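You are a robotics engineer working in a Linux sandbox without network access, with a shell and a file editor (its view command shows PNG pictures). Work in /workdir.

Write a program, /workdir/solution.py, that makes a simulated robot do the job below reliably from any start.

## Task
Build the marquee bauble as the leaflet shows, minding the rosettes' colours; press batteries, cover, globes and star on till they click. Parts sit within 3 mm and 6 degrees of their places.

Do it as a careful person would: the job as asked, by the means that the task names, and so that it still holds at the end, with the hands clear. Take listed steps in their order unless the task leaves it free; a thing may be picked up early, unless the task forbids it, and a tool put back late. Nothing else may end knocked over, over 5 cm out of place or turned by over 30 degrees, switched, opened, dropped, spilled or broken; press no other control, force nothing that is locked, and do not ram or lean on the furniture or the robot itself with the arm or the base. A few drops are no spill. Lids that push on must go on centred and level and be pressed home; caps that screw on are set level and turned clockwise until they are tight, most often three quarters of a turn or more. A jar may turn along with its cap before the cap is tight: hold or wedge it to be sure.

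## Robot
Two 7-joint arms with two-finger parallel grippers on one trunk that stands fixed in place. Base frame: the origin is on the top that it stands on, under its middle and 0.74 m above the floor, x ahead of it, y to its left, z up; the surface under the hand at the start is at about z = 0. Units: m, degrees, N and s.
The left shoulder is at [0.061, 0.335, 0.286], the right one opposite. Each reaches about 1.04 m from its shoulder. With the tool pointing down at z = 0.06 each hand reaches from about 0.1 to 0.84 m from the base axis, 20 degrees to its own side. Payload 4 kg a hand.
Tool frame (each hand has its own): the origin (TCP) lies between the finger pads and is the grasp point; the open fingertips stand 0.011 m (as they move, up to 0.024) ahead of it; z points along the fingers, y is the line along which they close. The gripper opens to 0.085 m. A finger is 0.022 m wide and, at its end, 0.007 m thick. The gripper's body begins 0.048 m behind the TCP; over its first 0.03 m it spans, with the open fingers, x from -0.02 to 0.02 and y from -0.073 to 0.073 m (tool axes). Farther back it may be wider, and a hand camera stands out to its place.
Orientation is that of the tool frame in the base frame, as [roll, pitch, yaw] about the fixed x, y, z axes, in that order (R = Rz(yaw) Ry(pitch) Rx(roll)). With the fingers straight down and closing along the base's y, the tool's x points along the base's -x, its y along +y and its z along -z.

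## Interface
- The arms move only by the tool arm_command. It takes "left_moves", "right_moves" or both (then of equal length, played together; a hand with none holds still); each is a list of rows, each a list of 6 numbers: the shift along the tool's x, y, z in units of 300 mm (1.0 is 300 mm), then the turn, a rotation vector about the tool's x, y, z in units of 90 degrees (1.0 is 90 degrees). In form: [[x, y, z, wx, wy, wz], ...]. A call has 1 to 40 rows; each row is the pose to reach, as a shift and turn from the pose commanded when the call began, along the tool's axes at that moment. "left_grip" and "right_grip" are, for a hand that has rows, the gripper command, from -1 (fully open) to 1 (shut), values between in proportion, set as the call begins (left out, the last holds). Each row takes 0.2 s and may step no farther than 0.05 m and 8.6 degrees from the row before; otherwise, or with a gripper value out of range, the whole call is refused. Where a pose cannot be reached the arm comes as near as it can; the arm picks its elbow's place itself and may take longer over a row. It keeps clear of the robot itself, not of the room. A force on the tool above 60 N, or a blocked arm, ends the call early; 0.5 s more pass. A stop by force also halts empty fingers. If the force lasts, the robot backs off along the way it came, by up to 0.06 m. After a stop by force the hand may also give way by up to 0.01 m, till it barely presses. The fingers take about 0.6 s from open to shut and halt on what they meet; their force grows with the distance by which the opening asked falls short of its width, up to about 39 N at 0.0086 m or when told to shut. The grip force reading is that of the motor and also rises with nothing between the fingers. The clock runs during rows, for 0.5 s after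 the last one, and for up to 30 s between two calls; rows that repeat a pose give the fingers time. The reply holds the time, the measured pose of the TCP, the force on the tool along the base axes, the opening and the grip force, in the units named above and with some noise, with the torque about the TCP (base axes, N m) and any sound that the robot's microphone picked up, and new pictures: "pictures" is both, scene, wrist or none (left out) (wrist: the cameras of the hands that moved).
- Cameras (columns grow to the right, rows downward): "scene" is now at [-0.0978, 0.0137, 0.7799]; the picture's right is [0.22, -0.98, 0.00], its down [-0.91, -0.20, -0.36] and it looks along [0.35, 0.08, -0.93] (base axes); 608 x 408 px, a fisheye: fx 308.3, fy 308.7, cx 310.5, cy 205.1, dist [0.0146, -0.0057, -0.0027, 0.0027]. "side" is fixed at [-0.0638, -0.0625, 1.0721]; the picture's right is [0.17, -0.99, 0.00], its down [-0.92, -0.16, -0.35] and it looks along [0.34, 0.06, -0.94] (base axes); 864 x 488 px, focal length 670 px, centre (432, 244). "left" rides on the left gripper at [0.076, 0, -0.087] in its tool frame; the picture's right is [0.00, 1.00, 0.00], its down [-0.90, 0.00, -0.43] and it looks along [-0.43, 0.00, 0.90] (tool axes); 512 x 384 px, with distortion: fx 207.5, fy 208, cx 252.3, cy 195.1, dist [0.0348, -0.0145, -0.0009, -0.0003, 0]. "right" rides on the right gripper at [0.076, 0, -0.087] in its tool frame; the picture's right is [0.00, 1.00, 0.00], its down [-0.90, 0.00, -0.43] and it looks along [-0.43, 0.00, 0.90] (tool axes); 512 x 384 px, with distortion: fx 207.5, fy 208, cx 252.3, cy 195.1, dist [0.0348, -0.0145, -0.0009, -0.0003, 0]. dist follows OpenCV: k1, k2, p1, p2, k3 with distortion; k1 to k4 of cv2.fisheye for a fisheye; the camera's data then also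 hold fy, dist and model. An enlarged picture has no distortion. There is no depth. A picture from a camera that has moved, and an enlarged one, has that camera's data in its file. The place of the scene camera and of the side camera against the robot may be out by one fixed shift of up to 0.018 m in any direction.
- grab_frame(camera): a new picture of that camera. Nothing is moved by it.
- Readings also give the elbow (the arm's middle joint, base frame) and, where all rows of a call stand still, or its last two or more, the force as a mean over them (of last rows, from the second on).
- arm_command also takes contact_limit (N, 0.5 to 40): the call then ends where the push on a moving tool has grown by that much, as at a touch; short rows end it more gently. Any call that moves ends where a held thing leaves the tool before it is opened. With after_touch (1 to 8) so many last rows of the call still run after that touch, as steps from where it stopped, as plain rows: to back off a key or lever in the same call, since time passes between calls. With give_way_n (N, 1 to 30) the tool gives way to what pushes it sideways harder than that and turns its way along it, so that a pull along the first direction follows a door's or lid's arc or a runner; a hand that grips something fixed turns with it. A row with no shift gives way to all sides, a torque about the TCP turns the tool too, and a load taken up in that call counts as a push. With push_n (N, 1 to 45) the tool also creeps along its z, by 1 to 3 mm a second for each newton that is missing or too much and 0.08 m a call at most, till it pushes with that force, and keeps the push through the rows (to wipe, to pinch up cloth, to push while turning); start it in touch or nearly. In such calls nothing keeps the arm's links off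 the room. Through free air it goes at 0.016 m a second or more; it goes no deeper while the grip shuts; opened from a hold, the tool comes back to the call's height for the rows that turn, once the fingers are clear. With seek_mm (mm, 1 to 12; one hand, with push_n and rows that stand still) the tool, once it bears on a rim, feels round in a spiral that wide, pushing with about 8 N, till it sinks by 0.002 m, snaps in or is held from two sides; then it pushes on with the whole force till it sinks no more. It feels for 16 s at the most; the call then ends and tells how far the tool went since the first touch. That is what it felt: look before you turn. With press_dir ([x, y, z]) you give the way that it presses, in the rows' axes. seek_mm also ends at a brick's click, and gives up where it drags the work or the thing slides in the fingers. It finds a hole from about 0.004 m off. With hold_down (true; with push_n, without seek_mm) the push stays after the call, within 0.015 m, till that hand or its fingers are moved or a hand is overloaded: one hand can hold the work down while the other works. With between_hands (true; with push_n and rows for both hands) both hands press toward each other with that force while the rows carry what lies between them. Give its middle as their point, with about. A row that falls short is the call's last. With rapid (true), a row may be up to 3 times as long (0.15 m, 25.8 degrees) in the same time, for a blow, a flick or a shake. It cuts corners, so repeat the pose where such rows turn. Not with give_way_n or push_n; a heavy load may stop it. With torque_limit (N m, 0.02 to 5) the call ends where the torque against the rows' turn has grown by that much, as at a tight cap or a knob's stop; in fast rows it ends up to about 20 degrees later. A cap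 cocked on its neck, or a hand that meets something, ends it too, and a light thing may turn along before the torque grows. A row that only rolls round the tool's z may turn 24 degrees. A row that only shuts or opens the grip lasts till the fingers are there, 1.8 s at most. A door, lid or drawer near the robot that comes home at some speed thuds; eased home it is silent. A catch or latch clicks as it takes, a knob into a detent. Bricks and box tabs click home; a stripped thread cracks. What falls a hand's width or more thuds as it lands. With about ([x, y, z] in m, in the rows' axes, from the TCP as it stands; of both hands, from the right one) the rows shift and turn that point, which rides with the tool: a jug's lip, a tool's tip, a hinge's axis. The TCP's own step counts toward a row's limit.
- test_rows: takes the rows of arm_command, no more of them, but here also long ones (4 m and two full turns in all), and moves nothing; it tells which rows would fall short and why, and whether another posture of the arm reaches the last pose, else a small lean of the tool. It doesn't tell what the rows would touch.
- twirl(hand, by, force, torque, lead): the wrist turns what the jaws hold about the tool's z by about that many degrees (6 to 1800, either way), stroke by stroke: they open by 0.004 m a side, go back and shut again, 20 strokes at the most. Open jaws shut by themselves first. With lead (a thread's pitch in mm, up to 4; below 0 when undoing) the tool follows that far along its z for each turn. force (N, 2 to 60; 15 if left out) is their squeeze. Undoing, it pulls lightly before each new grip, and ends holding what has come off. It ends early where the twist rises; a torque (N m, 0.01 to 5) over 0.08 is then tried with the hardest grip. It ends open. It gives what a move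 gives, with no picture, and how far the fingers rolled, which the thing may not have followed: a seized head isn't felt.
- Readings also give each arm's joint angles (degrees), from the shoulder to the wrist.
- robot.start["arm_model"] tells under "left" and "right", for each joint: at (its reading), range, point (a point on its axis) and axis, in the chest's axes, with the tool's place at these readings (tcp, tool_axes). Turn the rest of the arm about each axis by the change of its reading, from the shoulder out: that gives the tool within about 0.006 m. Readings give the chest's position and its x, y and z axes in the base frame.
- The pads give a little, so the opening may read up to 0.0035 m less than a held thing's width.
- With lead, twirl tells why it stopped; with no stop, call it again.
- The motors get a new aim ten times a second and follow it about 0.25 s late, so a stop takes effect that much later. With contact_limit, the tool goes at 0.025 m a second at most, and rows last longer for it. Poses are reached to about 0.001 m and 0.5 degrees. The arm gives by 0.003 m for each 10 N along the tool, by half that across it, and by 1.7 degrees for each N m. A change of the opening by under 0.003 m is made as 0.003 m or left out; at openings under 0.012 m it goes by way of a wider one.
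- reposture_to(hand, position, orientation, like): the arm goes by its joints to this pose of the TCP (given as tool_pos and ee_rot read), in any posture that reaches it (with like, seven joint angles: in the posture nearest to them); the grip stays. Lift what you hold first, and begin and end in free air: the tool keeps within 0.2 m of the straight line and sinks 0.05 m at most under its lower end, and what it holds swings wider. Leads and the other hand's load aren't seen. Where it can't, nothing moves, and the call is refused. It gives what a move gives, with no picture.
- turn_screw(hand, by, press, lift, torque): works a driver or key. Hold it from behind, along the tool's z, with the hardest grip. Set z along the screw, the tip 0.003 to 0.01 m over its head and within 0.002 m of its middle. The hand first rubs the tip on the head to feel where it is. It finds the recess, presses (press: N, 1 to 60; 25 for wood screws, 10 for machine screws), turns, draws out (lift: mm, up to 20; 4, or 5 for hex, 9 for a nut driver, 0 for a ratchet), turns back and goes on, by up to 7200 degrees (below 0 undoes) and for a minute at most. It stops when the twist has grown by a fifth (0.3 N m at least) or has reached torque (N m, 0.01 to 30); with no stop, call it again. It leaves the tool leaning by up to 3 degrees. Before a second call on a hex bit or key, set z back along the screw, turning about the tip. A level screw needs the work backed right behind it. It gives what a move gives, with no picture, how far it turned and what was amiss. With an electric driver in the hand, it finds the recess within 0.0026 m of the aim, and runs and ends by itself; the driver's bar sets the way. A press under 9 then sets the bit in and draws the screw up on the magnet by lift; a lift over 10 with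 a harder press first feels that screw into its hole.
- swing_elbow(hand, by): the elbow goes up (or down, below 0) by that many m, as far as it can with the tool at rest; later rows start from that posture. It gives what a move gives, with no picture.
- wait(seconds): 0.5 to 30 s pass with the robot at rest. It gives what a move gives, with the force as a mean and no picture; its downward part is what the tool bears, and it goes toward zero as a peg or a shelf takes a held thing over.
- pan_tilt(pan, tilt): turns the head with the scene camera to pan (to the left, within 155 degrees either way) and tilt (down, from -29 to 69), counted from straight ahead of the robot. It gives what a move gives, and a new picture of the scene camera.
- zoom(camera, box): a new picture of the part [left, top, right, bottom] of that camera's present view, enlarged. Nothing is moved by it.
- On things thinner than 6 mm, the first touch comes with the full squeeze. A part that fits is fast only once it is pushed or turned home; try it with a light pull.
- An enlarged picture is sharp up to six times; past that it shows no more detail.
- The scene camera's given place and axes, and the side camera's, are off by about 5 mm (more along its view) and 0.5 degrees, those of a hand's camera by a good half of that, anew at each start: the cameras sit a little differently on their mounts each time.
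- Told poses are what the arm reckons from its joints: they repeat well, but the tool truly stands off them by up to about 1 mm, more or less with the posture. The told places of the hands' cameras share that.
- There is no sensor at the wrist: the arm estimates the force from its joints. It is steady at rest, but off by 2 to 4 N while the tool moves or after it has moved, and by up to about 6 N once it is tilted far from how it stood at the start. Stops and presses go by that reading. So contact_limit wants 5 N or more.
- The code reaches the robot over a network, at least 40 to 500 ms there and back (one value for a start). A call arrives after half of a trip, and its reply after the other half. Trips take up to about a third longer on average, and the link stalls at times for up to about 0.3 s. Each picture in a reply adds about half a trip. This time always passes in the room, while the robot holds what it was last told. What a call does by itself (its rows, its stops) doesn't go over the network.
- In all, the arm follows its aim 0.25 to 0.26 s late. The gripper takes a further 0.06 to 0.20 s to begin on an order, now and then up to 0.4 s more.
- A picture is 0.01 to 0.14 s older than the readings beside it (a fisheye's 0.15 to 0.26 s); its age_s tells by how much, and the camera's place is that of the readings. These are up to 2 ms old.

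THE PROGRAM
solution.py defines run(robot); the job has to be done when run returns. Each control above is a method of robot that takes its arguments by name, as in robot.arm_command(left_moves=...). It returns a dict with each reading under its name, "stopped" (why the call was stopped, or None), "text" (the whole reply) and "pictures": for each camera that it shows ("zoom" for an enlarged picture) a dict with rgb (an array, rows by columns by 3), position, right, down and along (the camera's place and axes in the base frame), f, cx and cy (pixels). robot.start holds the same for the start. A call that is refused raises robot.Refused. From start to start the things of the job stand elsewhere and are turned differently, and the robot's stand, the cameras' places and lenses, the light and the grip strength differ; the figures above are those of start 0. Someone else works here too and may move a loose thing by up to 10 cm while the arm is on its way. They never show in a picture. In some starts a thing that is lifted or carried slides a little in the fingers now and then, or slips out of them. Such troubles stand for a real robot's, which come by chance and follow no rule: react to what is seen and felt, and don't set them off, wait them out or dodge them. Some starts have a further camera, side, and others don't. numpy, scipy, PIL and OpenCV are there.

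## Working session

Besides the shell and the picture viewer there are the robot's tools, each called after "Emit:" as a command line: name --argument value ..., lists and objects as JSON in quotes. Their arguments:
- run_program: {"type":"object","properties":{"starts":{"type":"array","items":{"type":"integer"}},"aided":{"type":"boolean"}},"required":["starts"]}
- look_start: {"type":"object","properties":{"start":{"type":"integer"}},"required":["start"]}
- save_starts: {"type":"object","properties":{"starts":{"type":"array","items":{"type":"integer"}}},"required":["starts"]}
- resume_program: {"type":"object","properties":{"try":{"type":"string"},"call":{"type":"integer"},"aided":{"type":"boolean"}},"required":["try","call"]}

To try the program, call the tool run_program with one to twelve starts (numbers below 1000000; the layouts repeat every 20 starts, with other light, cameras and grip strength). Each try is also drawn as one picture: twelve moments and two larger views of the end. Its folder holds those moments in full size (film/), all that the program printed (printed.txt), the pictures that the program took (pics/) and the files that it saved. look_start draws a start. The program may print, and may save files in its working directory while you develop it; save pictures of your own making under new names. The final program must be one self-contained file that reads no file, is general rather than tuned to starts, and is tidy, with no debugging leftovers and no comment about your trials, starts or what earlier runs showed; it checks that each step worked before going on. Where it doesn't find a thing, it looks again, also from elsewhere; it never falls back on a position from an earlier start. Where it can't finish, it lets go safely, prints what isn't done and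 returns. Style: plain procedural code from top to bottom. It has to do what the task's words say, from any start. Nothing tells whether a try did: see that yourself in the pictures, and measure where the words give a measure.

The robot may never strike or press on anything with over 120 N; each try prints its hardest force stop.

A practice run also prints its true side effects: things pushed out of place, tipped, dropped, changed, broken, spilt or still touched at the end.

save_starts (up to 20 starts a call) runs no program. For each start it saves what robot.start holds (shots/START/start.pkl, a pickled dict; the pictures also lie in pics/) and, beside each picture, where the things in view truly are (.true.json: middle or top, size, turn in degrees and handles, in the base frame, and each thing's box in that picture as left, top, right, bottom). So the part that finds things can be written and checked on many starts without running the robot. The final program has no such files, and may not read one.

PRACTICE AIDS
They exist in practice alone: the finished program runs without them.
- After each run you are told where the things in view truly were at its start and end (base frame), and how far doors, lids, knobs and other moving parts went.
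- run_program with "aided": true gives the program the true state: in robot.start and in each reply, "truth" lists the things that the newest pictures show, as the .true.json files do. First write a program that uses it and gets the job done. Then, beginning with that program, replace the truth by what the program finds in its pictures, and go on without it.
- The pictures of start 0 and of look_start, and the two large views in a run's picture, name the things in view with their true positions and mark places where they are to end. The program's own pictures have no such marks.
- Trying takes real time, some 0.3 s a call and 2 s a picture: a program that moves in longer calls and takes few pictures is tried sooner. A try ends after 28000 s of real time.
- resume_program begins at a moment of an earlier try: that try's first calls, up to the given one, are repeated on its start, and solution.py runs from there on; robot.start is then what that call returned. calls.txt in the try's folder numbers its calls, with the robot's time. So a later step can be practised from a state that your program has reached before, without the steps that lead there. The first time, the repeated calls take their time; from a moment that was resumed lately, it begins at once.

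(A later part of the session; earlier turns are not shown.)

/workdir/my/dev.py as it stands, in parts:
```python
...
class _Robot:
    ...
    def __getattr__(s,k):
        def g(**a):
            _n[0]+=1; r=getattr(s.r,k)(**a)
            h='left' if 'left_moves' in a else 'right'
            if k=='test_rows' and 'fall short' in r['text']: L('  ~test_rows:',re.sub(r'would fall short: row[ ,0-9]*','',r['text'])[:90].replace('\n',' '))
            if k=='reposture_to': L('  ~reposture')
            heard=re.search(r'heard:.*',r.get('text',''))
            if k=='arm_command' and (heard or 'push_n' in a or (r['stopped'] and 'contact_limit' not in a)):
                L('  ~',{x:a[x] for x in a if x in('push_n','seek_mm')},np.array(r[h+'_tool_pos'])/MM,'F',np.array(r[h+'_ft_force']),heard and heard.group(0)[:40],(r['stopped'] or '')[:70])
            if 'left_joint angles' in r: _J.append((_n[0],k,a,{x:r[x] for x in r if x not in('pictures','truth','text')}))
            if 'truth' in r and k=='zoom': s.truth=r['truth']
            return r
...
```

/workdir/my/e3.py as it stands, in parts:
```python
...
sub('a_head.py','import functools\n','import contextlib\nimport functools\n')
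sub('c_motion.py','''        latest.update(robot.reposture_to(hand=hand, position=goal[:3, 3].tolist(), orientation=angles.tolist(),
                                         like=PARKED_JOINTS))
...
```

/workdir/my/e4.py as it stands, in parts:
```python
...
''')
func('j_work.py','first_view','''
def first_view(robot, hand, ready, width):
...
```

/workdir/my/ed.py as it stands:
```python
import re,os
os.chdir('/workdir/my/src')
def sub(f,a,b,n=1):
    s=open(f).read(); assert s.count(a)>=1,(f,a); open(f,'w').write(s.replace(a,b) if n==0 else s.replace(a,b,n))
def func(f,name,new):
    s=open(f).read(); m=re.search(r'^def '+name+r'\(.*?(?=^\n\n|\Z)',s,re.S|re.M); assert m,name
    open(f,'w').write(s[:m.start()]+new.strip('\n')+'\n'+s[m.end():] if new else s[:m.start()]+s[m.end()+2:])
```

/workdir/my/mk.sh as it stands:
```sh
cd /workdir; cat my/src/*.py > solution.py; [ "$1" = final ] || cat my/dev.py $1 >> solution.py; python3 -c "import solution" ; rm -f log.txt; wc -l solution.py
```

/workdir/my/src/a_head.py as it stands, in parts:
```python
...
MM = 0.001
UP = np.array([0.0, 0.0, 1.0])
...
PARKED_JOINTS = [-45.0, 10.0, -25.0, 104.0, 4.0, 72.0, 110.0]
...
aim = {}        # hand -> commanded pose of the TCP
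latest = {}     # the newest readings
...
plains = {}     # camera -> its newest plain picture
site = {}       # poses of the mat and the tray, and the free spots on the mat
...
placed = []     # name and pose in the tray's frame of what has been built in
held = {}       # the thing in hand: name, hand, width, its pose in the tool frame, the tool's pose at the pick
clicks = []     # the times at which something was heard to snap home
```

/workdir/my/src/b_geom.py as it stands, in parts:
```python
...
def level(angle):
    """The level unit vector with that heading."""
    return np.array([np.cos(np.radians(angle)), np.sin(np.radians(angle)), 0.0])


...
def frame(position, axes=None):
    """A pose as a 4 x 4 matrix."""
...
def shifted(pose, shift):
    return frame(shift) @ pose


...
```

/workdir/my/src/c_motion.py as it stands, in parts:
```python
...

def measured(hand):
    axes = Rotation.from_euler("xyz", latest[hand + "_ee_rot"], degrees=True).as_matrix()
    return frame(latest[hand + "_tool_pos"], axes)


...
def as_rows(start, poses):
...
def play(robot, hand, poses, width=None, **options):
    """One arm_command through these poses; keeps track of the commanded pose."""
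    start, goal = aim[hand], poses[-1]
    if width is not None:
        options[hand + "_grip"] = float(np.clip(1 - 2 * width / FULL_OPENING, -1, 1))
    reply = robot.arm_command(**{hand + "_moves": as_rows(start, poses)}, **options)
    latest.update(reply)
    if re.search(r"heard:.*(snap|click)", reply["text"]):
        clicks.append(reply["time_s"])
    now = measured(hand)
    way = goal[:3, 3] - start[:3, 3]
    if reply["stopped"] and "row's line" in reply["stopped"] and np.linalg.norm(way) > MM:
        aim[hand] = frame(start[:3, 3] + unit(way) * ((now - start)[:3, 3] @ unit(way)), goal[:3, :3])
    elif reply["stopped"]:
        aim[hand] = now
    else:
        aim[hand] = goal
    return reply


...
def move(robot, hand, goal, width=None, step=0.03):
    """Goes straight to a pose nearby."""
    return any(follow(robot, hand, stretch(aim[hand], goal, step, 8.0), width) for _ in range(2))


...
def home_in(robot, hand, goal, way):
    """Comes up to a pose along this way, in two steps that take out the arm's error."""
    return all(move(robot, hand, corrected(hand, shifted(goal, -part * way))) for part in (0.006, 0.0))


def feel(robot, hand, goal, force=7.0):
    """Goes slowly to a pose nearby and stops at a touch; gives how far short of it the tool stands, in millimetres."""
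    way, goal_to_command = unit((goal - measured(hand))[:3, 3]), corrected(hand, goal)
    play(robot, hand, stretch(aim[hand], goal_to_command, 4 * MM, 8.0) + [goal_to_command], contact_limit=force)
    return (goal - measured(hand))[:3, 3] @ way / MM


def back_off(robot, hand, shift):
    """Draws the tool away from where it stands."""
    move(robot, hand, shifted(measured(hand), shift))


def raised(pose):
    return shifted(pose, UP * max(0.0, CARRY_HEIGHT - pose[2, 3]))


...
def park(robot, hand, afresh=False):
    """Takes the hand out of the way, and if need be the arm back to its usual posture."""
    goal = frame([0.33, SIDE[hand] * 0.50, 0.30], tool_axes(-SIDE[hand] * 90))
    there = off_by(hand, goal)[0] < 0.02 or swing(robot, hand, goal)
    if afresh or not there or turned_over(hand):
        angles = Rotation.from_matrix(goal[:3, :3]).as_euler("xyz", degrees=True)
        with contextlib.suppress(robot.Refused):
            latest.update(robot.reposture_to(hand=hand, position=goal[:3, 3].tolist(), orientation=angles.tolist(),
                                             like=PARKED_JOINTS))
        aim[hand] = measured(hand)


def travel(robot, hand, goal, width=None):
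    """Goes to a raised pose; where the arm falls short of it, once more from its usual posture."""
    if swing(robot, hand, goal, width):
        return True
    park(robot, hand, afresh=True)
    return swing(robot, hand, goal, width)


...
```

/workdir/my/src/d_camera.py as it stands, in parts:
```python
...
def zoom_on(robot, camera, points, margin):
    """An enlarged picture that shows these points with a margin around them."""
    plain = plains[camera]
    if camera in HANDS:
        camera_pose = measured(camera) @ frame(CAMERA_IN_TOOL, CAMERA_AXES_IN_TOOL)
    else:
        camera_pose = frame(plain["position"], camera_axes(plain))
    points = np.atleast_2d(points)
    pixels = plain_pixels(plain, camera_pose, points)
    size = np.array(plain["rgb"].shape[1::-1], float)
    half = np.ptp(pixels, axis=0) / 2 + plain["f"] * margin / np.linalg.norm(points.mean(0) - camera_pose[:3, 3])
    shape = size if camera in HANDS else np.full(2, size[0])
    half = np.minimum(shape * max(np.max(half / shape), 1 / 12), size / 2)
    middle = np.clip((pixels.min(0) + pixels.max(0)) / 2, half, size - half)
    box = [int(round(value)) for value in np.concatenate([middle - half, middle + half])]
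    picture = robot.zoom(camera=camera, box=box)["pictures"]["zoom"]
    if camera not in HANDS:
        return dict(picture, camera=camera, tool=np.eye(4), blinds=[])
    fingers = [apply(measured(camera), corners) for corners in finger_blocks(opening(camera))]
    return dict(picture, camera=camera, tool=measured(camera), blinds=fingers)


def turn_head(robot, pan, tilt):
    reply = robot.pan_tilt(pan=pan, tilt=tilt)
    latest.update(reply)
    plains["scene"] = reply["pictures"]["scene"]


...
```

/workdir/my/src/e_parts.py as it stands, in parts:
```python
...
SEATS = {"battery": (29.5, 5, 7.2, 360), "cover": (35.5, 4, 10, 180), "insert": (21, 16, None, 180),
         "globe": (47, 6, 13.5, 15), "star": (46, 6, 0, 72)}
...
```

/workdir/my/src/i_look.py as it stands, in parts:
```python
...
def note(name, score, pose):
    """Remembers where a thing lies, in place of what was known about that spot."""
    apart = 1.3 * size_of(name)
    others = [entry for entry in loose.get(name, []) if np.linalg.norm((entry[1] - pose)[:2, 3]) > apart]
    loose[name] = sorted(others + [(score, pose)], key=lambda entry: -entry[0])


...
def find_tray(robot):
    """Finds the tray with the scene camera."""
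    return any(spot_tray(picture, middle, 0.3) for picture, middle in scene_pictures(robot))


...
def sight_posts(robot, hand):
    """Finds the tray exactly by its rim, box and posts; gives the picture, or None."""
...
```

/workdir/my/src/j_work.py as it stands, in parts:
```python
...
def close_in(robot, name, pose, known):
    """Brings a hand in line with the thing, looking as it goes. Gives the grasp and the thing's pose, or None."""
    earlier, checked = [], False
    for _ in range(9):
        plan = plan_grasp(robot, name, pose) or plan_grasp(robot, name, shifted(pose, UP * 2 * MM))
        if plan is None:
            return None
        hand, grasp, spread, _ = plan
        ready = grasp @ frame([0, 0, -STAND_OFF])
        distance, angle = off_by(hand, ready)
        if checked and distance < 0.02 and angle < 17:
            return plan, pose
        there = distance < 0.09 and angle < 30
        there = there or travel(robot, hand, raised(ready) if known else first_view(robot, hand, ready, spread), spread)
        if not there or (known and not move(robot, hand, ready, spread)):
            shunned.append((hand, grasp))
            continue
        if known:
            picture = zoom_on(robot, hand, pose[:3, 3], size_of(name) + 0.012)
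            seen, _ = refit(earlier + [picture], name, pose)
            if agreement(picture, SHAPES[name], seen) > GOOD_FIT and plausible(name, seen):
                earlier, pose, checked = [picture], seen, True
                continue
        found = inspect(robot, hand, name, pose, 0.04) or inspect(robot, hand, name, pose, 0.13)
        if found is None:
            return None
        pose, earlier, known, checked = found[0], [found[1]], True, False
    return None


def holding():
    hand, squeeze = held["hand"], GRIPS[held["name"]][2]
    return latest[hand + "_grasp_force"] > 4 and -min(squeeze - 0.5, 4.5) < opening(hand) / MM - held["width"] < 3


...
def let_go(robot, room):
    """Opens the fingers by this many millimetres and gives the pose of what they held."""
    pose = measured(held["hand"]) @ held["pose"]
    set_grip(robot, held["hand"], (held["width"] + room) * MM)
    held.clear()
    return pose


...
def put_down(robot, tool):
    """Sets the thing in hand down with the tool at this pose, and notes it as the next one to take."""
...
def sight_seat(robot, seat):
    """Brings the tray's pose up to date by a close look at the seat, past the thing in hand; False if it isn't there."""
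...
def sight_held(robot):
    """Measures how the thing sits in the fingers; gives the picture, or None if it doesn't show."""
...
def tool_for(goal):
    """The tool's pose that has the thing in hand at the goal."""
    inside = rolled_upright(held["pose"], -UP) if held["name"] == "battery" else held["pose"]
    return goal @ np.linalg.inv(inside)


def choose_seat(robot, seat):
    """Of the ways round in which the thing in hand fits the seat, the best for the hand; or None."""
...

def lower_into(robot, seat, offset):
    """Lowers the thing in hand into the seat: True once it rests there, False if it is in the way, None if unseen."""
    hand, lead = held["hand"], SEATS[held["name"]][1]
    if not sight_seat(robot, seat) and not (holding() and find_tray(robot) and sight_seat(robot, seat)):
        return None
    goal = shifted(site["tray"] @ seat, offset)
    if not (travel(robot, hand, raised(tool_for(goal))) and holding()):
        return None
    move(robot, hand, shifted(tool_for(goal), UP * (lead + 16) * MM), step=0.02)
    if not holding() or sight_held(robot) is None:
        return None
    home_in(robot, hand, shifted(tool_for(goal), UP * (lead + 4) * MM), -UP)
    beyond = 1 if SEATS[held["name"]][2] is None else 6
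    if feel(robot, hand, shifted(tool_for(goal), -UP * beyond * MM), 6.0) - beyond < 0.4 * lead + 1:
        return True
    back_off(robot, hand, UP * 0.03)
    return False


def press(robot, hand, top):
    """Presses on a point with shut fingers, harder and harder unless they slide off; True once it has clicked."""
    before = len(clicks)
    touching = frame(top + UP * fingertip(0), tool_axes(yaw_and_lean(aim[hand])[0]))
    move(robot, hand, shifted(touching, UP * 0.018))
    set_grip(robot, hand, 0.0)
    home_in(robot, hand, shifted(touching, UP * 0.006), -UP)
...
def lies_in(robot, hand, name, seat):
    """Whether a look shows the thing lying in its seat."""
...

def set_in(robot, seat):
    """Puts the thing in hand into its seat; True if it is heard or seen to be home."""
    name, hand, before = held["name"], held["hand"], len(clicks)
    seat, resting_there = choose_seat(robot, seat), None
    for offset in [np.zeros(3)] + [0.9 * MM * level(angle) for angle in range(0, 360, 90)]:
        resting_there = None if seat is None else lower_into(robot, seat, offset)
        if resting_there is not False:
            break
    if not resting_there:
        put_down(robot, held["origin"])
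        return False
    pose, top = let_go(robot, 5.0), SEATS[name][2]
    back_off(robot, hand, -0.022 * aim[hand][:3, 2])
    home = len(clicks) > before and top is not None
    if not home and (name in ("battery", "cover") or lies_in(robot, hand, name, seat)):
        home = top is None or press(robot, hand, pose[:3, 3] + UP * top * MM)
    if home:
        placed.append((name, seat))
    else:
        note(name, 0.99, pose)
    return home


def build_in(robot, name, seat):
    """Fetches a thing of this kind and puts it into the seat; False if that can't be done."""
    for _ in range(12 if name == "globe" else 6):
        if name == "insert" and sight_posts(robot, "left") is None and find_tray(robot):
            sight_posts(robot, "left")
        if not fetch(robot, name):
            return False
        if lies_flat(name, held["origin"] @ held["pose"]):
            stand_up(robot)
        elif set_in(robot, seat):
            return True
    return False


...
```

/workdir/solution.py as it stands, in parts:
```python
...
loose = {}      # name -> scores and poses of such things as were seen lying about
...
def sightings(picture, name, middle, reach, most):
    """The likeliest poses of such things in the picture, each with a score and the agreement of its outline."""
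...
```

```bash
cd /workdir/my; cat > /tmp/e1.py <<'EOF'
import sys; sys.path.insert(0,'/workdir/my')
from ed import *
sub('c_motion.py','def measured(hand):','''def heed(reply):
    """Keeps a reply's readings, notes a click in it, and hands it on."""
    latest.update(reply)
    if re.search(r"heard:.*(snap|click)", reply["text"]):
        clicks.append(latest["time_s"])
    return reply


def measured(hand):''')
sub('c_motion.py','''    reply = robot.arm_command(**{hand + "_moves": as_rows(start, poses)}, **options)
    latest.update(reply)
    if re.search(r"heard:.*(snap|click)", reply["text"]):
        clicks.append(reply["time_s"])
''','''    reply = heed(robot.arm_command(**{hand + "_moves": as_rows(start, poses)}, **options))
''')
sub('c_motion.py','''            latest.update(robot.reposture_to(hand=hand, position=goal[:3, 3].tolist(), orientation=angles.tolist(),
                                             like=PARKED_JOINTS))''','''            heed(robot.reposture_to(hand=hand, position=goal[:3, 3].tolist(), orientation=angles.tolist(),
                                    like=PARKED_JOINTS))''')
sub('d_camera.py','picture = robot.zoom(camera=camera, box=box)["pictures"]["zoom"]','picture = heed(robot.zoom(camera=camera, box=box))["pictures"]["zoom"]')
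sub('d_camera.py','''    reply = robot.pan_tilt(pan=pan, tilt=tilt)
    latest.update(reply)
    plains["scene"] = reply["pictures"]["scene"]''','''    plains["scene"] = heed(robot.pan_tilt(pan=pan, tilt=tilt))["pictures"]["scene"]''')
func('j_work.py','lower_into','''
def lower_into(robot, seat, offset):
    """Lowers the thing in hand into the seat: True once it rests there, False if it is in the way, None if unseen."""
    name, hand, before = held["name"], held["hand"], len(clicks)
    _, lead, top, _ = SEATS[name]
    if not sight_seat(robot, seat) and not (holding() and find_tray(robot) and sight_seat(robot, seat)):
        return None
    goal = shifted(site["tray"] @ seat, offset)
    # The cover's edge shows only where the box, which has the same colour, is not behind it.
    above = shifted(tool_for(goal), UP * (lead + 16) * MM) @ frame([0.025 if name == "cover" else 0, 0, 0])
    if not (travel(robot, hand, raised(above)) and holding()):
        return None
    move(robot, hand, above, step=0.02)
    if not holding() or sight_held(robot) is None:
        return None
    home_in(robot, hand, shifted(tool_for(goal), UP * (lead + 4) * MM), -UP)
    feel(robot, hand, shifted(tool_for(goal), -UP * (1 if top is None else 6) * MM), 6.0)
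    for feel_round in (name in ("globe", "star"), False):
        if len(clicks) > before or (measured(hand) - tool_for(goal))[2, 3] < (0.4 * lead + 1) * MM:
            return True
        if feel_round and holding():
            play(robot, hand, [aim[hand]] * 2, push_n=8, seek_mm=3)
    back_off(robot, hand, UP * 0.03)
    return False
''')
func('j_work.py','set_in','''
def set_in(robot, seat):
    """Puts the thing in hand into its seat; True if it is heard or seen to be home."""
    name, hand, before = held["name"], held["hand"], len(clicks)
    seat, resting_there = choose_seat(robot, seat) if holding() else None, None
    for offset in [np.zeros(3)] + [0.9 * MM * level(angle) for angle in range(0, 360, 90)]:
        resting_there = None if seat is None else lower_into(robot, seat, offset)
        if resting_there is not False or not holding():
            break
    if resting_there is None or (holding() and not resting_there):
        put_down(robot, held["origin"])
        return False
    pose, top = let_go(robot, 5.0), SEATS[name][2]
    back_off(robot, hand, -0.022 * aim[hand][:3, 2])
    home = len(clicks) > before and top is not None
    if not home and ((resting_there and name in ("battery", "cover")) or lies_in(robot, hand, name, seat)):
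        home = top is None or press(robot, hand, (pose if resting_there else site["tray"] @ seat)[:3, 3] + UP * top * MM)
    if home:
        placed.append((name, seat))
    else:
        note(name, 2.0 if resting_there and name == "cover" else 0.99, pose)
    return home
''')
sub('j_work.py','''        if known:
            picture = zoom_on''','''        if known and name == "cover" and pose[2, 3] > 0.03:     # on its box, against which it does not show
            return plan, pose
        if known:
            picture = zoom_on''')
EOF
python3 /tmp/e1.py; grep -n "latest.update" src/*.py; grep -n "def find_tray" -B12 -A5 src/i_look.py
```

```text
src/c_motion.py:7:    latest.update(reply)
src/j_work.py:354:    latest.update(robot.start)
123-def tray_points():
124-    return np.concatenate([apply(site["tray"], corners) for _, corners in SHAPES["tray"]])
125-
126-
127-def spot_tray(picture, middle, reach):
128-    """Finds the tray in a wide picture; False if it is not there."""
129-    found = [entry for entry in sightings(picture, "tray", middle, reach, 3) if entry[1] > 0.3]
130-    if found:
131-        site["tray"] = found[0][2]
132-    return bool(found)
133-
134-
135:def find_tray(robot):
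136-    """Finds the tray with the scene camera."""
137-    return any(spot_tray(picture, middle, 0.3) for picture, middle in scene_pictures(robot))
138-
139-
140-def look_at_tray(robot, hand, yaw, lean=(0.0, 0.0)):
```

```bash
cd /workdir/my; cat > /tmp/e1.py <<'EOF'
import sys; sys.path.insert(0,'/workdir/my')
from ed import *
func('i_look.py','spot_tray','''
def spot_tray(picture, middle, reach):
    """Finds the tray in a wide picture; False if it is not there."""
    for _, quality, pose in sightings(picture, "tray", middle, reach, 3):
        if quality > 0.3 and np.linalg.norm((pose - site.get("mat", pose))[:3, 3]) < 0.2:
            site["tray"] = pose
            return True
    return False
''')
sub('j_work.py','''        if name == "insert" and sight_posts(robot, "left") is None and find_tray(robot):
            sight_posts(robot, "left")
''','''        if name == "insert":    # once in hand, it hides the posts
            hand = "right" if loose[name] and loose[name][0][1][1, 3] < site["tray"][1, 3] else "left"
            if sight_posts(robot, hand) is None and find_tray(robot):
                sight_posts(robot, hand)
''')
sub('../dev.py',"(r['stopped'] or '')[:70])","(r['stopped'] or '')[:70],r['text'][:330].replace('\\n',' ') if 'seek_mm' in a else '')")
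EOF
python3 /tmp/e1.py; sh mk.sh; python3 -m pyflakes ../solution.py 2>/dev/null | head
```

```text
1497 solution.py
```

Emit:
run_program --starts '[23,24,26,28,29,22,32,33,34,36,37,39]' --aided true

```text
start 23: the program ran to its end; ended at 1248 s after 790 calls; force stops 0; side effects: none; picture: runs/017_start23/film.png
truly, at the start (base frame, m): plaid insert middle [0.417, 0.275, 0.024], turned -90.0 degrees; paper rosette middle [0.477, -0.19, 0.016], turned -90.0 degrees; paper rosette middle [0.402, -0.265, 0.016], turned -90.0 degrees; paper rosette middle [0.477, -0.34, 0.016], turned -90.0 degrees; paper rosette middle [0.402, -0.34, 0.016], turned -90.0 degrees; paper rosette middle [0.477, -0.265, 0.016], turned -90.0 degrees; paper rosette middle [0.402, -0.19, 0.016], turned -90.0 degrees; light globe middle [0.29, -0.365, 0.018], turned 161.0 degrees; light globe middle [0.479, -0.439, 0.012], turned -102.0 degrees; light globe middle [0.293, -0.273, 0.018], turned -57.0 degrees; light globe middle [0.345, -0.143, 0.018], turned -169.0 degrees; light globe middle [0.395, -0.405, 0.018], turned -151.0 degrees; light globe middle [0.292, -0.433, 0.012], turned -84.0 degrees; glitter star middle [0.143, 0.018, 0.007], turned 158.0 degrees; battery middle [0.273, 0.32, 0.013], turned -90.0 degrees; battery middle [0.273, 0.23, 0.013], turned -90.0 degrees
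truly, at the end (base frame, m): plaid insert middle [0.35, -0.015, 0.029], turned -91.0 degrees; paper rosette middle [0.35, -0.075, 0.024], turned -73.0 degrees; paper rosette middle [0.402, -0.045, 0.024], turned -62.0 degrees; paper rosette middle [0.298, -0.045, 0.024], turned -41.0 degrees; paper rosette middle [0.351, 0.045, 0.024], turned -42.0 degrees; paper rosette middle [0.298, 0.015, 0.024], turned -44.0 degrees; paper rosette middle [0.403, 0.015, 0.024], turned -73.0 degrees; light globe middle [0.35, -0.076, 0.043], turned -84.0 degrees; light globe middle [0.351, 0.044, 0.043], turned -157.0 degrees; light globe middle [0.402, -0.046, 0.043], turned -28.0 degrees; light globe middle [0.403, 0.014, 0.043], turned -66.0 degrees; light globe middle [0.299, 0.015, 0.043], turned -68.0 degrees; light globe middle [0.298, -0.045, 0.043], turned -19.0 degrees; glitter star middle [0.352, -0.015, 0.038], turned -91.0 degrees; battery middle [0.464, -0.017, 0.023], turned -91.0 degrees; battery middle [0.49, -0.017, 0.023], turned -92.0 degrees
The bauble is built.
t=1248 calls=790 pics=124 cpu=123

start 24: the program ran to its end; ended at 1119 s after 741 calls; force stops 0; side effects: none; picture: runs/017_start24/film.png
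truly, at the start (base frame, m): plaid insert middle [0.446, 0.359, 0.019], turned 46.0 degrees; paper rosette middle [0.477, -0.19, 0.016], turned -90.0 degrees; paper rosette middle [0.402, -0.265, 0.016], turned -90.0 degrees; paper rosette middle [0.477, -0.34, 0.016], turned -90.0 degrees; paper rosette middle [0.402, -0.34, 0.016], turned -90.0 degrees; paper rosette middle [0.477, -0.265, 0.016], turned -90.0 degrees; paper rosette middle [0.402, -0.19, 0.016], turned -90.0 degrees; light globe middle [0.317, -0.272, 0.018], turned -57.0 degrees; light globe middle [0.359, -0.426, 0.013], turned -118.0 degrees; light globe middle [0.545, -0.328, 0.013], turned -26.0 degrees; light globe middle [0.215, -0.412, 0.012], turned 148.0 degrees; light globe middle [0.442, -0.398, 0.018], turned -108.0 degrees; light globe middle [0.294, -0.369, 0.018], turned -154.0 degrees; glitter star middle [0.115, 0.139, 0.007], turned -140.0 degrees; battery middle [0.273, 0.32, 0.013], turned -90.0 degrees; battery middle [0.273, 0.23, 0.013], turned -90.0 degrees
truly, at the end (base frame, m): plaid insert middle [0.351, -0.015, 0.029], turned -91.0 degrees; paper rosette middle [0.352, -0.075, 0.024], turned -81.0 degrees; paper rosette middle [0.404, -0.045, 0.024], turned -60.0 degrees; paper rosette middle [0.299, -0.044, 0.024], turned -32.0 degrees; paper rosette middle [0.351, 0.045, 0.024], turned -33.0 degrees; paper rosette middle [0.3, 0.015, 0.024], turned -45.0 degrees; paper rosette middle [0.403, 0.015, 0.024], turned -84.0 degrees; light globe middle [0.403, 0.015, 0.043], turned 24.0 degrees; light globe middle [0.299, 0.016, 0.043], turned -13.0 degrees; light globe middle [0.352, 0.045, 0.043], turned -22.0 degrees; light globe middle [0.351, -0.075, 0.043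], turned -82.0 degrees; light globe middle [0.299, -0.044, 0.043], turned -23.0 degrees; light globe middle [0.403, -0.045, 0.043], turned -23.0 degrees; glitter star middle [0.352, -0.017, 0.038], turned -161.0 degrees; battery middle [0.465, -0.016, 0.023], turned -91.0 degrees; battery middle [0.491, -0.016, 0.023], turned -91.0 degrees
The bauble is built.
t=1119 calls=741 pics=122 cpu=123

start 26: the program ran to its end; ended at 976 s after 795 calls; force stops 0; side effects: none; picture: runs/017_start26/film.png
truly, at the start (base frame, m): plaid insert middle [0.449, 0.4, 0.02], turned 178.0 degrees; paper rosette middle [0.477, -0.14, 0.016], turned -90.0 degrees; paper rosette middle [0.402, -0.215, 0.016], turned -90.0 degrees; paper rosette middle [0.477, -0.29, 0.016], turned -90.0 degrees; paper rosette middle [0.402, -0.29, 0.016], turned -90.0 degrees; paper rosette middle [0.477, -0.215, 0.016], turned -90.0 degrees; paper rosette middle [0.402, -0.14, 0.016], turned -90.0 degrees; light globe middle [0.43, -0.356, 0.018], turned -68.0 degrees; light globe middle [0.331, -0.279, 0.019], turned -1.0 degrees; light globe middle [0.575, -0.221, 0.012], turned -31.0 degrees; light globe middle [0.291, -0.382, 0.012], turned -51.0 degrees; light globe middle [0.217, -0.263, 0.012], turned 167.0 degrees; light globe middle [0.216, -0.127, 0.012], turned 161.0 degrees; glitter star middle [0.166, 0.158, 0.007], turned 10.0 degrees; battery middle [0.273, 0.37, 0.013], turned -90.0 degrees; battery middle [0.273, 0.28, 0.013], turned -90.0 degrees
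truly, at the end (base frame, m): plaid insert middle [0.349, 0.036, 0.029], turned 90.0 degrees; paper rosette middle [0.349, -0.024, 0.024], turned -76.0 degrees; paper rosette middle [0.401, 0.006, 0.024], turned -71.0 degrees; paper rosette middle [0.401, 0.066, 0.024], turned -44.0 degrees; paper rosette middle [0.349, 0.096, 0.024], turned -43.0 degrees; paper rosette middle [0.297, 0.066, 0.024], turned -42.0 degrees; paper rosette middle [0.297, 0.006, 0.024], turned -58.0 degrees; light globe middle [0.402, 0.007, 0.043], turned -19.0 degrees; light globe middle [0.402, 0.067, 0.043], turned 77.0 degrees; light globe middle [0.298, 0.067, 0.043], turned 9.0 degrees; light globe middle [0.35, 0.097, 0.043], turned -57.0 degrees; light globe middle [0.298, 0.007, 0.043], turned -75.0 degrees; light globe middle [0.35, -0.023, 0.043], turned -83.0 degrees; glitter star middle [0.351, 0.036, 0.038], turned -91.0 degrees; battery middle [0.464, 0.037, 0.023], turned -90.0 degrees; battery middle [0.49, 0.037, 0.023], turned -90.0 degrees
The bauble is built.
t=976 calls=795 pics=128 cpu=120

start 28: the program ran to its end; ended at 262 s after 212 calls; force stops 0; side effects: none; picture: runs/017_start28/film.png
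truly, at the start (base frame, m): plaid insert middle [0.446, 0.354, 0.019], turned 67.0 degrees; paper rosette middle [0.477, -0.19, 0.016], turned -90.0 degrees; paper rosette middle [0.402, -0.265, 0.016], turned -90.0 degrees; paper rosette middle [0.477, -0.34, 0.016], turned -90.0 degrees; paper rosette middle [0.402, -0.34, 0.016], turned -90.0 degrees; paper rosette middle [0.477, -0.265, 0.016], turned -90.0 degrees; paper rosette middle [0.402, -0.19, 0.016], turned -90.0 degrees; light globe middle [0.315, -0.16, 0.018], turned 115.0 degrees; light globe middle [0.388, -0.411, 0.018], turned -98.0 degrees; light globe middle [0.353, -0.268, 0.018], turned -59.0 degrees; light globe middle [0.259, -0.16, 0.018], turned 123.0 degrees; light globe middle [0.541, -0.398, 0.012], turned -16.0 degrees; light globe middle [0.246, -0.369, 0.018], turned -141.0 degrees; glitter star middle [0.183, 0.099, 0.007], turned -112.0 degrees; battery middle [0.273, 0.32, 0.013], turned -90.0 degrees; battery middle [0.273, 0.23, 0.013], turned -90.0 degrees
truly, at the end (base frame, m): plaid insert middle [0.446, 0.354, 0.019], turned 67.0 degrees; paper rosette middle [0.477, -0.19, 0.016], turned -90.0 degrees; paper rosette middle [0.402, -0.265, 0.016], turned -90.0 degrees; paper rosette middle [0.477, -0.34, 0.016], turned -90.0 degrees; paper rosette middle [0.402, -0.34, 0.016], turned -90.0 degrees; paper rosette middle [0.477, -0.265, 0.016], turned -90.0 degrees; paper rosette middle [0.402, -0.19, 0.016], turned -90.0 degrees; light globe middle [0.316, -0.16, 0.018], turned 115.0 degrees; light globe middle [0.388, -0.411, 0.018], turned -98.0 degrees; light globe middle [0.353, -0.268, 0.018], turned -59.0 degrees; light globe middle [0.259, -0.16, 0.018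], turned 123.0 degrees; light globe middle [0.541, -0.398, 0.012], turned -16.0 degrees; light globe middle [0.246, -0.369, 0.018], turned -141.0 degrees; glitter star middle [0.183, 0.099, 0.007], turned -112.0 degrees; battery middle [0.462, -0.014, 0.028], turned -90.0 degrees; battery middle [0.488, -0.014, 0.023], turned -91.0 degrees
Not done: battery, cover, insert, gold rosette, green rosette, red rosette, gold rosette, green rosette, red rosette, globe, globe, globe, globe, globe, globe, star
t=262 calls=212 pics=67 cpu=71

start 29: the program ran to its end; ended at 1432 s after 1044 calls; force stops 0; side effects: none; picture: runs/017_start29/film.png
truly, at the start (base frame, m): plaid insert middle [0.481, 0.336, 0.021], turned 97.0 degrees; paper rosette middle [0.477, -0.19, 0.016], turned -90.0 degrees; paper rosette middle [0.402, -0.265, 0.016], turned -90.0 degrees; paper rosette middle [0.477, -0.34, 0.016], turned -90.0 degrees; paper rosette middle [0.402, -0.34, 0.016], turned -90.0 degrees; paper rosette middle [0.477, -0.265, 0.016], turned -90.0 degrees; paper rosette middle [0.402, -0.19, 0.016], turned -90.0 degrees; light globe middle [0.353, -0.143, 0.018], turned 67.0 degrees; light globe middle [0.218, -0.337, 0.012], turned -149.0 degrees; light globe middle [0.484, -0.451, 0.012], turned -137.0 degrees; light globe middle [0.35, -0.321, 0.018], turned 146.0 degrees; light globe middle [0.374, -0.408, 0.018], turned -88.0 degrees; light globe middle [0.236, -0.263, 0.018], turned -161.0 degrees; glitter star middle [0.315, 0.166, 0.013], turned 77.0 degrees; battery middle [0.273, 0.32, 0.013], turned -90.0 degrees; battery middle [0.273, 0.23, 0.013], turned -90.0 degrees
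truly, at the end (base frame, m): plaid insert middle [0.352, -0.018, 0.029], turned 90.0 degrees; paper rosette middle [0.352, -0.078, 0.024], turned -72.0 degrees; paper rosette middle [0.404, -0.049, 0.024], turned -62.0 degrees; paper rosette middle [0.3, -0.048, 0.024], turned -45.0 degrees; paper rosette middle [0.352, 0.042, 0.024], turned -53.0 degrees; paper rosette middle [0.3, 0.012, 0.024], turned -48.0 degrees; paper rosette middle [0.404, 0.011, 0.024], turned -72.0 degrees; light globe middle [0.404, 0.01, 0.043], turned -39.0 degrees; light globe middle [0.352, 0.04, 0.043], turned -23.0 degrees; light globe middle [0.3, 0.011, 0.043], turned 172.0 degrees; light globe middle [0.404, -0.05, 0.043], turned -173.0 degrees; light globe middle [0.352, -0.08, 0.043], turned -38.0 degrees; light globe middle [0.3, -0.049, 0.043], turned 173.0 degrees; glitter star middle [0.35, -0.02, 0.038], turned 126.0 degrees; battery middle [0.466, -0.02, 0.023], turned -91.0 degrees; battery middle [0.492, -0.02, 0.023], turned -91.0 degrees
The bauble is built.
t=1432 calls=1044 pics=162 cpu=183

start 22: the program ran to its end; ended at 1027 s after 1007 calls; force stops 0; side effects: none; picture: runs/017_start22/film.png
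truly, at the start (base frame, m): plaid insert middle [0.407, 0.211, 0.023], turned -90.0 degrees; paper rosette middle [0.477, -0.29, 0.016], turned -90.0 degrees; paper rosette middle [0.402, -0.365, 0.016], turned -90.0 degrees; paper rosette middle [0.477, -0.44, 0.016], turned -90.0 degrees; paper rosette middle [0.402, -0.44, 0.016], turned -90.0 degrees; paper rosette middle [0.477, -0.365, 0.016], turned -90.0 degrees; paper rosette middle [0.402, -0.29, 0.016], turned -90.0 degrees; light globe middle [0.252, -0.275, 0.019], turned -174.0 degrees; light globe middle [0.275, -0.399, 0.019], turned 3.0 degrees; light globe middle [0.415, -0.509, 0.019], turned 22.0 degrees; light globe middle [0.24, -0.327, 0.019], turned 68.0 degrees; light globe middle [0.31, -0.532, 0.012], turned -97.0 degrees; light globe middle [0.249, -0.471, 0.019], turned 142.0 degrees; glitter star middle [0.147, 0.132, 0.007], turned 96.0 degrees; battery middle [0.273, 0.22, 0.013], turned -90.0 degrees; battery middle [0.273, 0.13, 0.013], turned -90.0 degrees
truly, at the end (base frame, m): plaid insert middle [0.355, -0.12, 0.029], turned -90.0 degrees; paper rosette middle [0.355, -0.179, 0.024], turned -60.0 degrees; paper rosette middle [0.407, -0.15, 0.024], turned -62.0 degrees; paper rosette middle [0.303, -0.15, 0.024], turned -42.0 degrees; paper rosette middle [0.355, -0.06, 0.024], turned -28.0 degrees; paper rosette middle [0.303, -0.09, 0.024], turned -41.0 degrees; paper rosette middle [0.407, -0.09, 0.024], turned -56.0 degrees; light globe middle [0.355, -0.179, 0.043], turned -83.0 degrees; light globe middle [0.407, -0.089, 0.043], turned -83.0 degrees; light globe middle [0.303, -0.09, 0.043], turned -10.0 degrees; light globe middle [0.355, -0.059, 0.043], turned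 61.0 degrees; light globe middle [0.303, -0.15, 0.043], turned 10.0 degrees; light globe middle [0.407, -0.149, 0.043], turned -94.0 degrees; glitter star middle [0.356, -0.118, 0.038], turned -18.0 degrees; battery middle [0.469, -0.119, 0.023], turned -91.0 degrees; battery middle [0.495, -0.119, 0.023], turned -91.0 degrees
The bauble is built.
t=1027 calls=1007 pics=139 cpu=170

start 32: the program ran to its end; ended at 1071 s after 755 calls; force stops 0; side effects: none; picture: runs/017_start32/film.png
truly, at the start (base frame, m): plaid insert middle [0.456, 0.325, 0.022], turned 89.0 degrees; paper rosette middle [0.477, -0.19, 0.016], turned -90.0 degrees; paper rosette middle [0.402, -0.265, 0.016], turned -90.0 degrees; paper rosette middle [0.477, -0.34, 0.016], turned -90.0 degrees; paper rosette middle [0.402, -0.34, 0.016], turned -90.0 degrees; paper rosette middle [0.477, -0.265, 0.016], turned -90.0 degrees; paper rosette middle [0.402, -0.19, 0.016], turned -90.0 degrees; light globe middle [0.349, -0.142, 0.019], turned -175.0 degrees; light globe middle [0.291, -0.157, 0.019], turned 120.0 degrees; light globe middle [0.374, -0.396, 0.019], turned -108.0 degrees; light globe middle [0.239, -0.227, 0.019], turned -105.0 degrees; light globe middle [0.549, -0.329, 0.012], turned -81.0 degrees; light globe middle [0.224, -0.361, 0.014], turned 149.0 degrees; glitter star middle [0.14, 0.032, 0.007], turned -130.0 degrees; battery middle [0.273, 0.32, 0.013], turned -90.0 degrees; battery middle [0.273, 0.23, 0.013], turned -90.0 degrees
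truly, at the end (base frame, m): plaid insert middle [0.353, -0.018, 0.029], turned 90.0 degrees; paper rosette middle [0.352, -0.078, 0.024], turned -74.0 degrees; paper rosette middle [0.404, -0.048, 0.024], turned -57.0 degrees; paper rosette middle [0.301, -0.049, 0.024], turned -43.0 degrees; paper rosette middle [0.353, 0.042, 0.024], turned -33.0 degrees; paper rosette middle [0.3, 0.012, 0.024], turned -48.0 degrees; paper rosette middle [0.405, 0.012, 0.024], turned -74.0 degrees; light globe middle [0.404, 0.011, 0.043], turned -38.0 degrees; light globe middle [0.404, -0.049, 0.043], turned -37.0 degrees; light globe middle [0.3, -0.048, 0.043], turned -22.0 degrees; light globe middle [0.3, 0.012, 0.043], turned 157.0 degrees; light globe middle [0.352, 0.042, 0.043], turned -52.0 degrees; light globe middle [0.352, -0.078, 0.043], turned -82.0 degrees; glitter star middle [0.353, -0.015, 0.038], turned -18.0 degrees; battery middle [0.466, -0.019, 0.023], turned -91.0 degrees; battery middle [0.492, -0.019, 0.023], turned -91.0 degrees
The bauble is built.
t=1071 calls=755 pics=124 cpu=123

start 33: the program ran to its end; ended at 1029 s after 778 calls; force stops 0; side effects: none; picture: runs/017_start33/film.png
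truly, at the start (base frame, m): plaid insert middle [0.388, 0.393, 0.017], turned 179.0 degrees; paper rosette middle [0.477, -0.19, 0.016], turned -90.0 degrees; paper rosette middle [0.402, -0.265, 0.016], turned -90.0 degrees; paper rosette middle [0.477, -0.34, 0.016], turned -90.0 degrees; paper rosette middle [0.402, -0.34, 0.016], turned -90.0 degrees; paper rosette middle [0.477, -0.265, 0.016], turned -90.0 degrees; paper rosette middle [0.402, -0.19, 0.016], turned -90.0 degrees; light globe middle [0.322, -0.143, 0.019], turned 126.0 degrees; light globe middle [0.312, -0.327, 0.019], turned -155.0 degrees; light globe middle [0.51, -0.439, 0.012], turned -62.0 degrees; light globe middle [0.29, -0.389, 0.019], turned 130.0 degrees; light globe middle [0.24, -0.375, 0.019], turned 3.0 degrees; light globe middle [0.258, -0.151, 0.019], turned 163.0 degrees; glitter star middle [0.355, 0.131, 0.013], turned 177.0 degrees; battery middle [0.273, 0.32, 0.013], turned -90.0 degrees; battery middle [0.273, 0.23, 0.013], turned -90.0 degrees
truly, at the end (base frame, m): plaid insert middle [0.355, -0.015, 0.029], turned 93.0 degrees; paper rosette middle [0.358, -0.074, 0.024], turned -69.0 degrees; paper rosette middle [0.408, -0.042, 0.024], turned -58.0 degrees; paper rosette middle [0.304, -0.047, 0.024], turned -43.0 degrees; paper rosette middle [0.352, 0.045, 0.024], turned -39.0 degrees; paper rosette middle [0.302, 0.013, 0.024], turned -41.0 degrees; paper rosette middle [0.406, 0.018, 0.024], turned -70.0 degrees; light globe middle [0.301, 0.012, 0.043], turned -7.0 degrees; light globe middle [0.358, -0.075, 0.043], turned -20.0 degrees; light globe middle [0.352, 0.045, 0.043], turned 12.0 degrees; light globe middle [0.408, -0.043, 0.043],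 turned -17.0 degrees; light globe middle [0.405, 0.017, 0.043], turned -63.0 degrees; light globe middle [0.304, -0.048, 0.043], turned -67.0 degrees; glitter star middle [0.356, -0.017, 0.038], turned -159.0 degrees; battery middle [0.469, -0.01, 0.023], turned -87.0 degrees; battery middle [0.494, -0.008, 0.023], turned -88.0 degrees
The bauble is built.
t=1029 calls=778 pics=127 cpu=119

start 34: the program ran to its end; ended at 1253 s after 859 calls; force stops 0; side effects: none; picture: runs/017_start34/film.png
truly, at the start (base frame, m): plaid insert middle [0.445, 0.328, 0.022], turned -87.0 degrees; paper rosette middle [0.477, -0.19, 0.016], turned -90.0 degrees; paper rosette middle [0.402, -0.265, 0.016], turned -90.0 degrees; paper rosette middle [0.477, -0.34, 0.016], turned -90.0 degrees; paper rosette middle [0.402, -0.34, 0.016], turned -90.0 degrees; paper rosette middle [0.477, -0.265, 0.016], turned -90.0 degrees; paper rosette middle [0.402, -0.19, 0.016], turned -90.0 degrees; light globe middle [0.325, -0.267, 0.018], turned -144.0 degrees; light globe middle [0.257, -0.134, 0.018], turned 61.0 degrees; light globe middle [0.246, -0.399, 0.019], turned 156.0 degrees; light globe middle [0.223, -0.292, 0.012], turned 170.0 degrees; light globe middle [0.303, -0.409, 0.018], turned -74.0 degrees; light globe middle [0.223, -0.211, 0.012], turned 156.0 degrees; glitter star middle [0.158, 0.034, 0.007], turned -117.0 degrees; battery middle [0.273, 0.32, 0.013], turned -90.0 degrees; battery middle [0.273, 0.23, 0.013], turned -90.0 degrees
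truly, at the end (base frame, m): plaid insert middle [0.358, -0.011, 0.029], turned -91.0 degrees; paper rosette middle [0.36, 0.05, 0.024], turned -58.0 degrees; paper rosette middle [0.307, 0.021, 0.024], turned -36.0 degrees; paper rosette middle [0.305, -0.039, 0.024], turned -47.0 degrees; paper rosette middle [0.357, -0.069, 0.024], turned -48.0 degrees; paper rosette middle [0.408, -0.041, 0.024], turned -59.0 degrees; paper rosette middle [0.411, 0.019, 0.024], turned -74.0 degrees; light globe middle [0.409, -0.041, 0.043], turned -24.0 degrees; light globe middle [0.41, 0.019, 0.043], turned 81.0 degrees; light globe middle [0.307, 0.021, 0.043], turned -68.0 degrees; light globe middle [0.356, -0.07, 0.043], turned -24.0 degrees; light globe middle [0.359, 0.05, 0.043], turned -69.0 degrees; light globe middle [0.305, -0.039, 0.043], turned 53.0 degrees; glitter star middle [0.359, -0.009, 0.038], turned -19.0 degrees; battery middle [0.472, -0.013, 0.023], turned -92.0 degrees; battery middle [0.497, -0.013, 0.023], turned -92.0 degrees
The bauble is built.
t=1252 calls=859 pics=142 cpu=133

start 36: the program ran to its end; ended at 1209 s after 871 calls; force stops 0; side effects: none; picture: runs/017_start36/film.png
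truly, at the start (base frame, m): plaid insert middle [0.436, 0.245, 0.02], turned -115.0 degrees; paper rosette middle [0.477, -0.29, 0.016], turned -90.0 degrees; paper rosette middle [0.402, -0.365, 0.016], turned -90.0 degrees; paper rosette middle [0.477, -0.44, 0.016], turned -90.0 degrees; paper rosette middle [0.402, -0.44, 0.016], turned -90.0 degrees; paper rosette middle [0.477, -0.365, 0.016], turned -90.0 degrees; paper rosette middle [0.402, -0.29, 0.016], turned -90.0 degrees; light globe middle [0.541, -0.406, 0.013], turned -57.0 degrees; light globe middle [0.373, -0.503, 0.019], turned 22.0 degrees; light globe middle [0.528, -0.481, 0.019], turned -112.0 degrees; light globe middle [0.25, -0.333, 0.019], turned 14.0 degrees; light globe middle [0.295, -0.24, 0.019], turned 82.0 degrees; light globe middle [0.348, -0.416, 0.019], turned -127.0 degrees; glitter star middle [0.22, 0.126, 0.009], turned 87.0 degrees; battery middle [0.273, 0.22, 0.013], turned -90.0 degrees; battery middle [0.273, 0.13, 0.013], turned -90.0 degrees
truly, at the end (base frame, m): plaid insert middle [0.354, -0.114, 0.029], turned -91.0 degrees; paper rosette middle [0.353, -0.174, 0.024], turned -74.0 degrees; paper rosette middle [0.406, -0.144, 0.024], turned -60.0 degrees; paper rosette middle [0.301, -0.143, 0.024], turned -43.0 degrees; paper rosette middle [0.355, -0.055, 0.024], turned -28.0 degrees; paper rosette middle [0.303, -0.082, 0.024], turned -43.0 degrees; paper rosette middle [0.407, -0.085, 0.024], turned -58.0 degrees; light globe middle [0.355, -0.054, 0.043], turned -26.0 degrees; light globe middle [0.301, -0.143, 0.043], turned -69.0 degrees; light globe middle [0.302, -0.083, 0.043], turned -157.0 degrees; light globe middle [0.405, -0.145,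 0.043], turned -38.0 degrees; light globe middle [0.352, -0.174, 0.043], turned -41.0 degrees; light globe middle [0.406, -0.085, 0.043], turned -38.0 degrees; glitter star middle [0.22, 0.126, 0.009], turned 87.0 degrees; battery middle [0.468, -0.116, 0.023], turned -92.0 degrees; battery middle [0.493, -0.117, 0.023], turned -91.0 degrees
Not done: star
t=1209 calls=871 pics=157 cpu=148

start 37: the program ran to its end; ended at 1041 s after 827 calls; force stops 0; side effects: none; picture: runs/017_start37/film.png
truly, at the start (base frame, m): plaid insert middle [0.464, 0.336, 0.021], turned 177.0 degrees; paper rosette middle [0.477, -0.19, 0.016], turned -90.0 degrees; paper rosette middle [0.402, -0.265, 0.016], turned -90.0 degrees; paper rosette middle [0.477, -0.34, 0.016], turned -90.0 degrees; paper rosette middle [0.402, -0.34, 0.016], turned -90.0 degrees; paper rosette middle [0.477, -0.265, 0.016], turned -90.0 degrees; paper rosette middle [0.402, -0.19, 0.016], turned -90.0 degrees; light globe middle [0.219, -0.259, 0.012], turned 161.0 degrees; light globe middle [0.268, -0.401, 0.018], turned -34.0 degrees; light globe middle [0.542, -0.333, 0.013], turned -31.0 degrees; light globe middle [0.333, -0.391, 0.018], turned 6.0 degrees; light globe middle [0.428, -0.399, 0.018], turned -43.0 degrees; light globe middle [0.346, -0.234, 0.019], turned -15.0 degrees; glitter star middle [0.09, 0.088, 0.007], turned 165.0 degrees; battery middle [0.273, 0.32, 0.013], turned -90.0 degrees; battery middle [0.273, 0.23, 0.013], turned -90.0 degrees
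truly, at the end (base frame, m): plaid insert middle [0.358, -0.016, 0.029], turned 89.0 degrees; paper rosette middle [0.358, -0.075, 0.024], turned -74.0 degrees; paper rosette middle [0.41, -0.046, 0.024], turned -60.0 degrees; paper rosette middle [0.305, -0.045, 0.024], turned -43.0 degrees; paper rosette middle [0.359, 0.044, 0.024], turned -30.0 degrees; paper rosette middle [0.307, 0.014, 0.024], turned -44.0 degrees; paper rosette middle [0.411, 0.014, 0.024], turned -74.0 degrees; light globe middle [0.306, 0.015, 0.043], turned -60.0 degrees; light globe middle [0.357, -0.076, 0.043], turned -23.0 degrees; light globe middle [0.359, 0.044, 0.043], turned -25.0 degrees; light globe middle [0.41, -0.046, 0.043], turned -39.0 degrees; light globe middle [0.306, -0.045, 0.043], turned 127.0 degrees; light globe middle [0.41, 0.014, 0.043], turned -21.0 degrees; glitter star middle [0.361, -0.016, 0.038], turned -91.0 degrees; battery middle [0.498, -0.017, 0.024], turned -92.0 degrees; battery middle [0.472, -0.017, 0.023], turned -92.0 degrees
The bauble is built.
t=1040 calls=827 pics=146 cpu=140

start 39: the program ran to its end; ended at 893 s after 786 calls; force stops 0; side effects: none; picture: runs/017_start39/film.png
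truly, at the start (base frame, m): plaid insert middle [0.444, 0.371, 0.018], turned -84.0 degrees; paper rosette middle [0.477, -0.19, 0.016], turned -90.0 degrees; paper rosette middle [0.402, -0.265, 0.016], turned -90.0 degrees; paper rosette middle [0.477, -0.34, 0.016], turned -90.0 degrees; paper rosette middle [0.402, -0.34, 0.016], turned -90.0 degrees; paper rosette middle [0.477, -0.265, 0.016], turned -90.0 degrees; paper rosette middle [0.402, -0.19, 0.016], turned -90.0 degrees; light globe middle [0.302, -0.15, 0.019], turned -166.0 degrees; light globe middle [0.298, -0.284, 0.019], turned 176.0 degrees; light globe middle [0.52, -0.394, 0.019], turned -142.0 degrees; light globe middle [0.25, -0.255, 0.019], turned -25.0 degrees; light globe middle [0.438, -0.405, 0.019], turned 109.0 degrees; light globe middle [0.281, -0.457, 0.012], turned -84.0 degrees; glitter star middle [0.252, 0.131, 0.013], turned -113.0 degrees; battery middle [0.273, 0.32, 0.013], turned -90.0 degrees; battery middle [0.273, 0.23, 0.013], turned -90.0 degrees
truly, at the end (base frame, m): plaid insert middle [0.355, -0.01, 0.029], turned -91.0 degrees; paper rosette middle [0.353, -0.07, 0.024], turned -75.0 degrees; paper rosette middle [0.405, -0.041, 0.024], turned -62.0 degrees; paper rosette middle [0.302, -0.039, 0.024], turned -34.0 degrees; paper rosette middle [0.357, 0.05, 0.024], turned -34.0 degrees; paper rosette middle [0.303, 0.022, 0.024], turned -48.0 degrees; paper rosette middle [0.407, 0.019, 0.024], turned -74.0 degrees; light globe middle [0.352, -0.07, 0.043], turned -68.0 degrees; light globe middle [0.405, -0.042, 0.043], turned -25.0 degrees; light globe middle [0.356, 0.05, 0.043], turned -49.0 degrees; light globe middle [0.407, 0.018, 0.043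], turned 21.0 degrees; light globe middle [0.303, 0.021, 0.043], turned -7.0 degrees; light globe middle [0.301, -0.039, 0.043], turned 112.0 degrees; glitter star middle [0.357, -0.01, 0.038], turned -92.0 degrees; battery middle [0.468, -0.014, 0.023], turned -92.0 degrees; battery middle [0.494, -0.015, 0.023], turned -92.0 degrees
The bauble is built.
t=892 calls=786 pics=126 cpu=124
```

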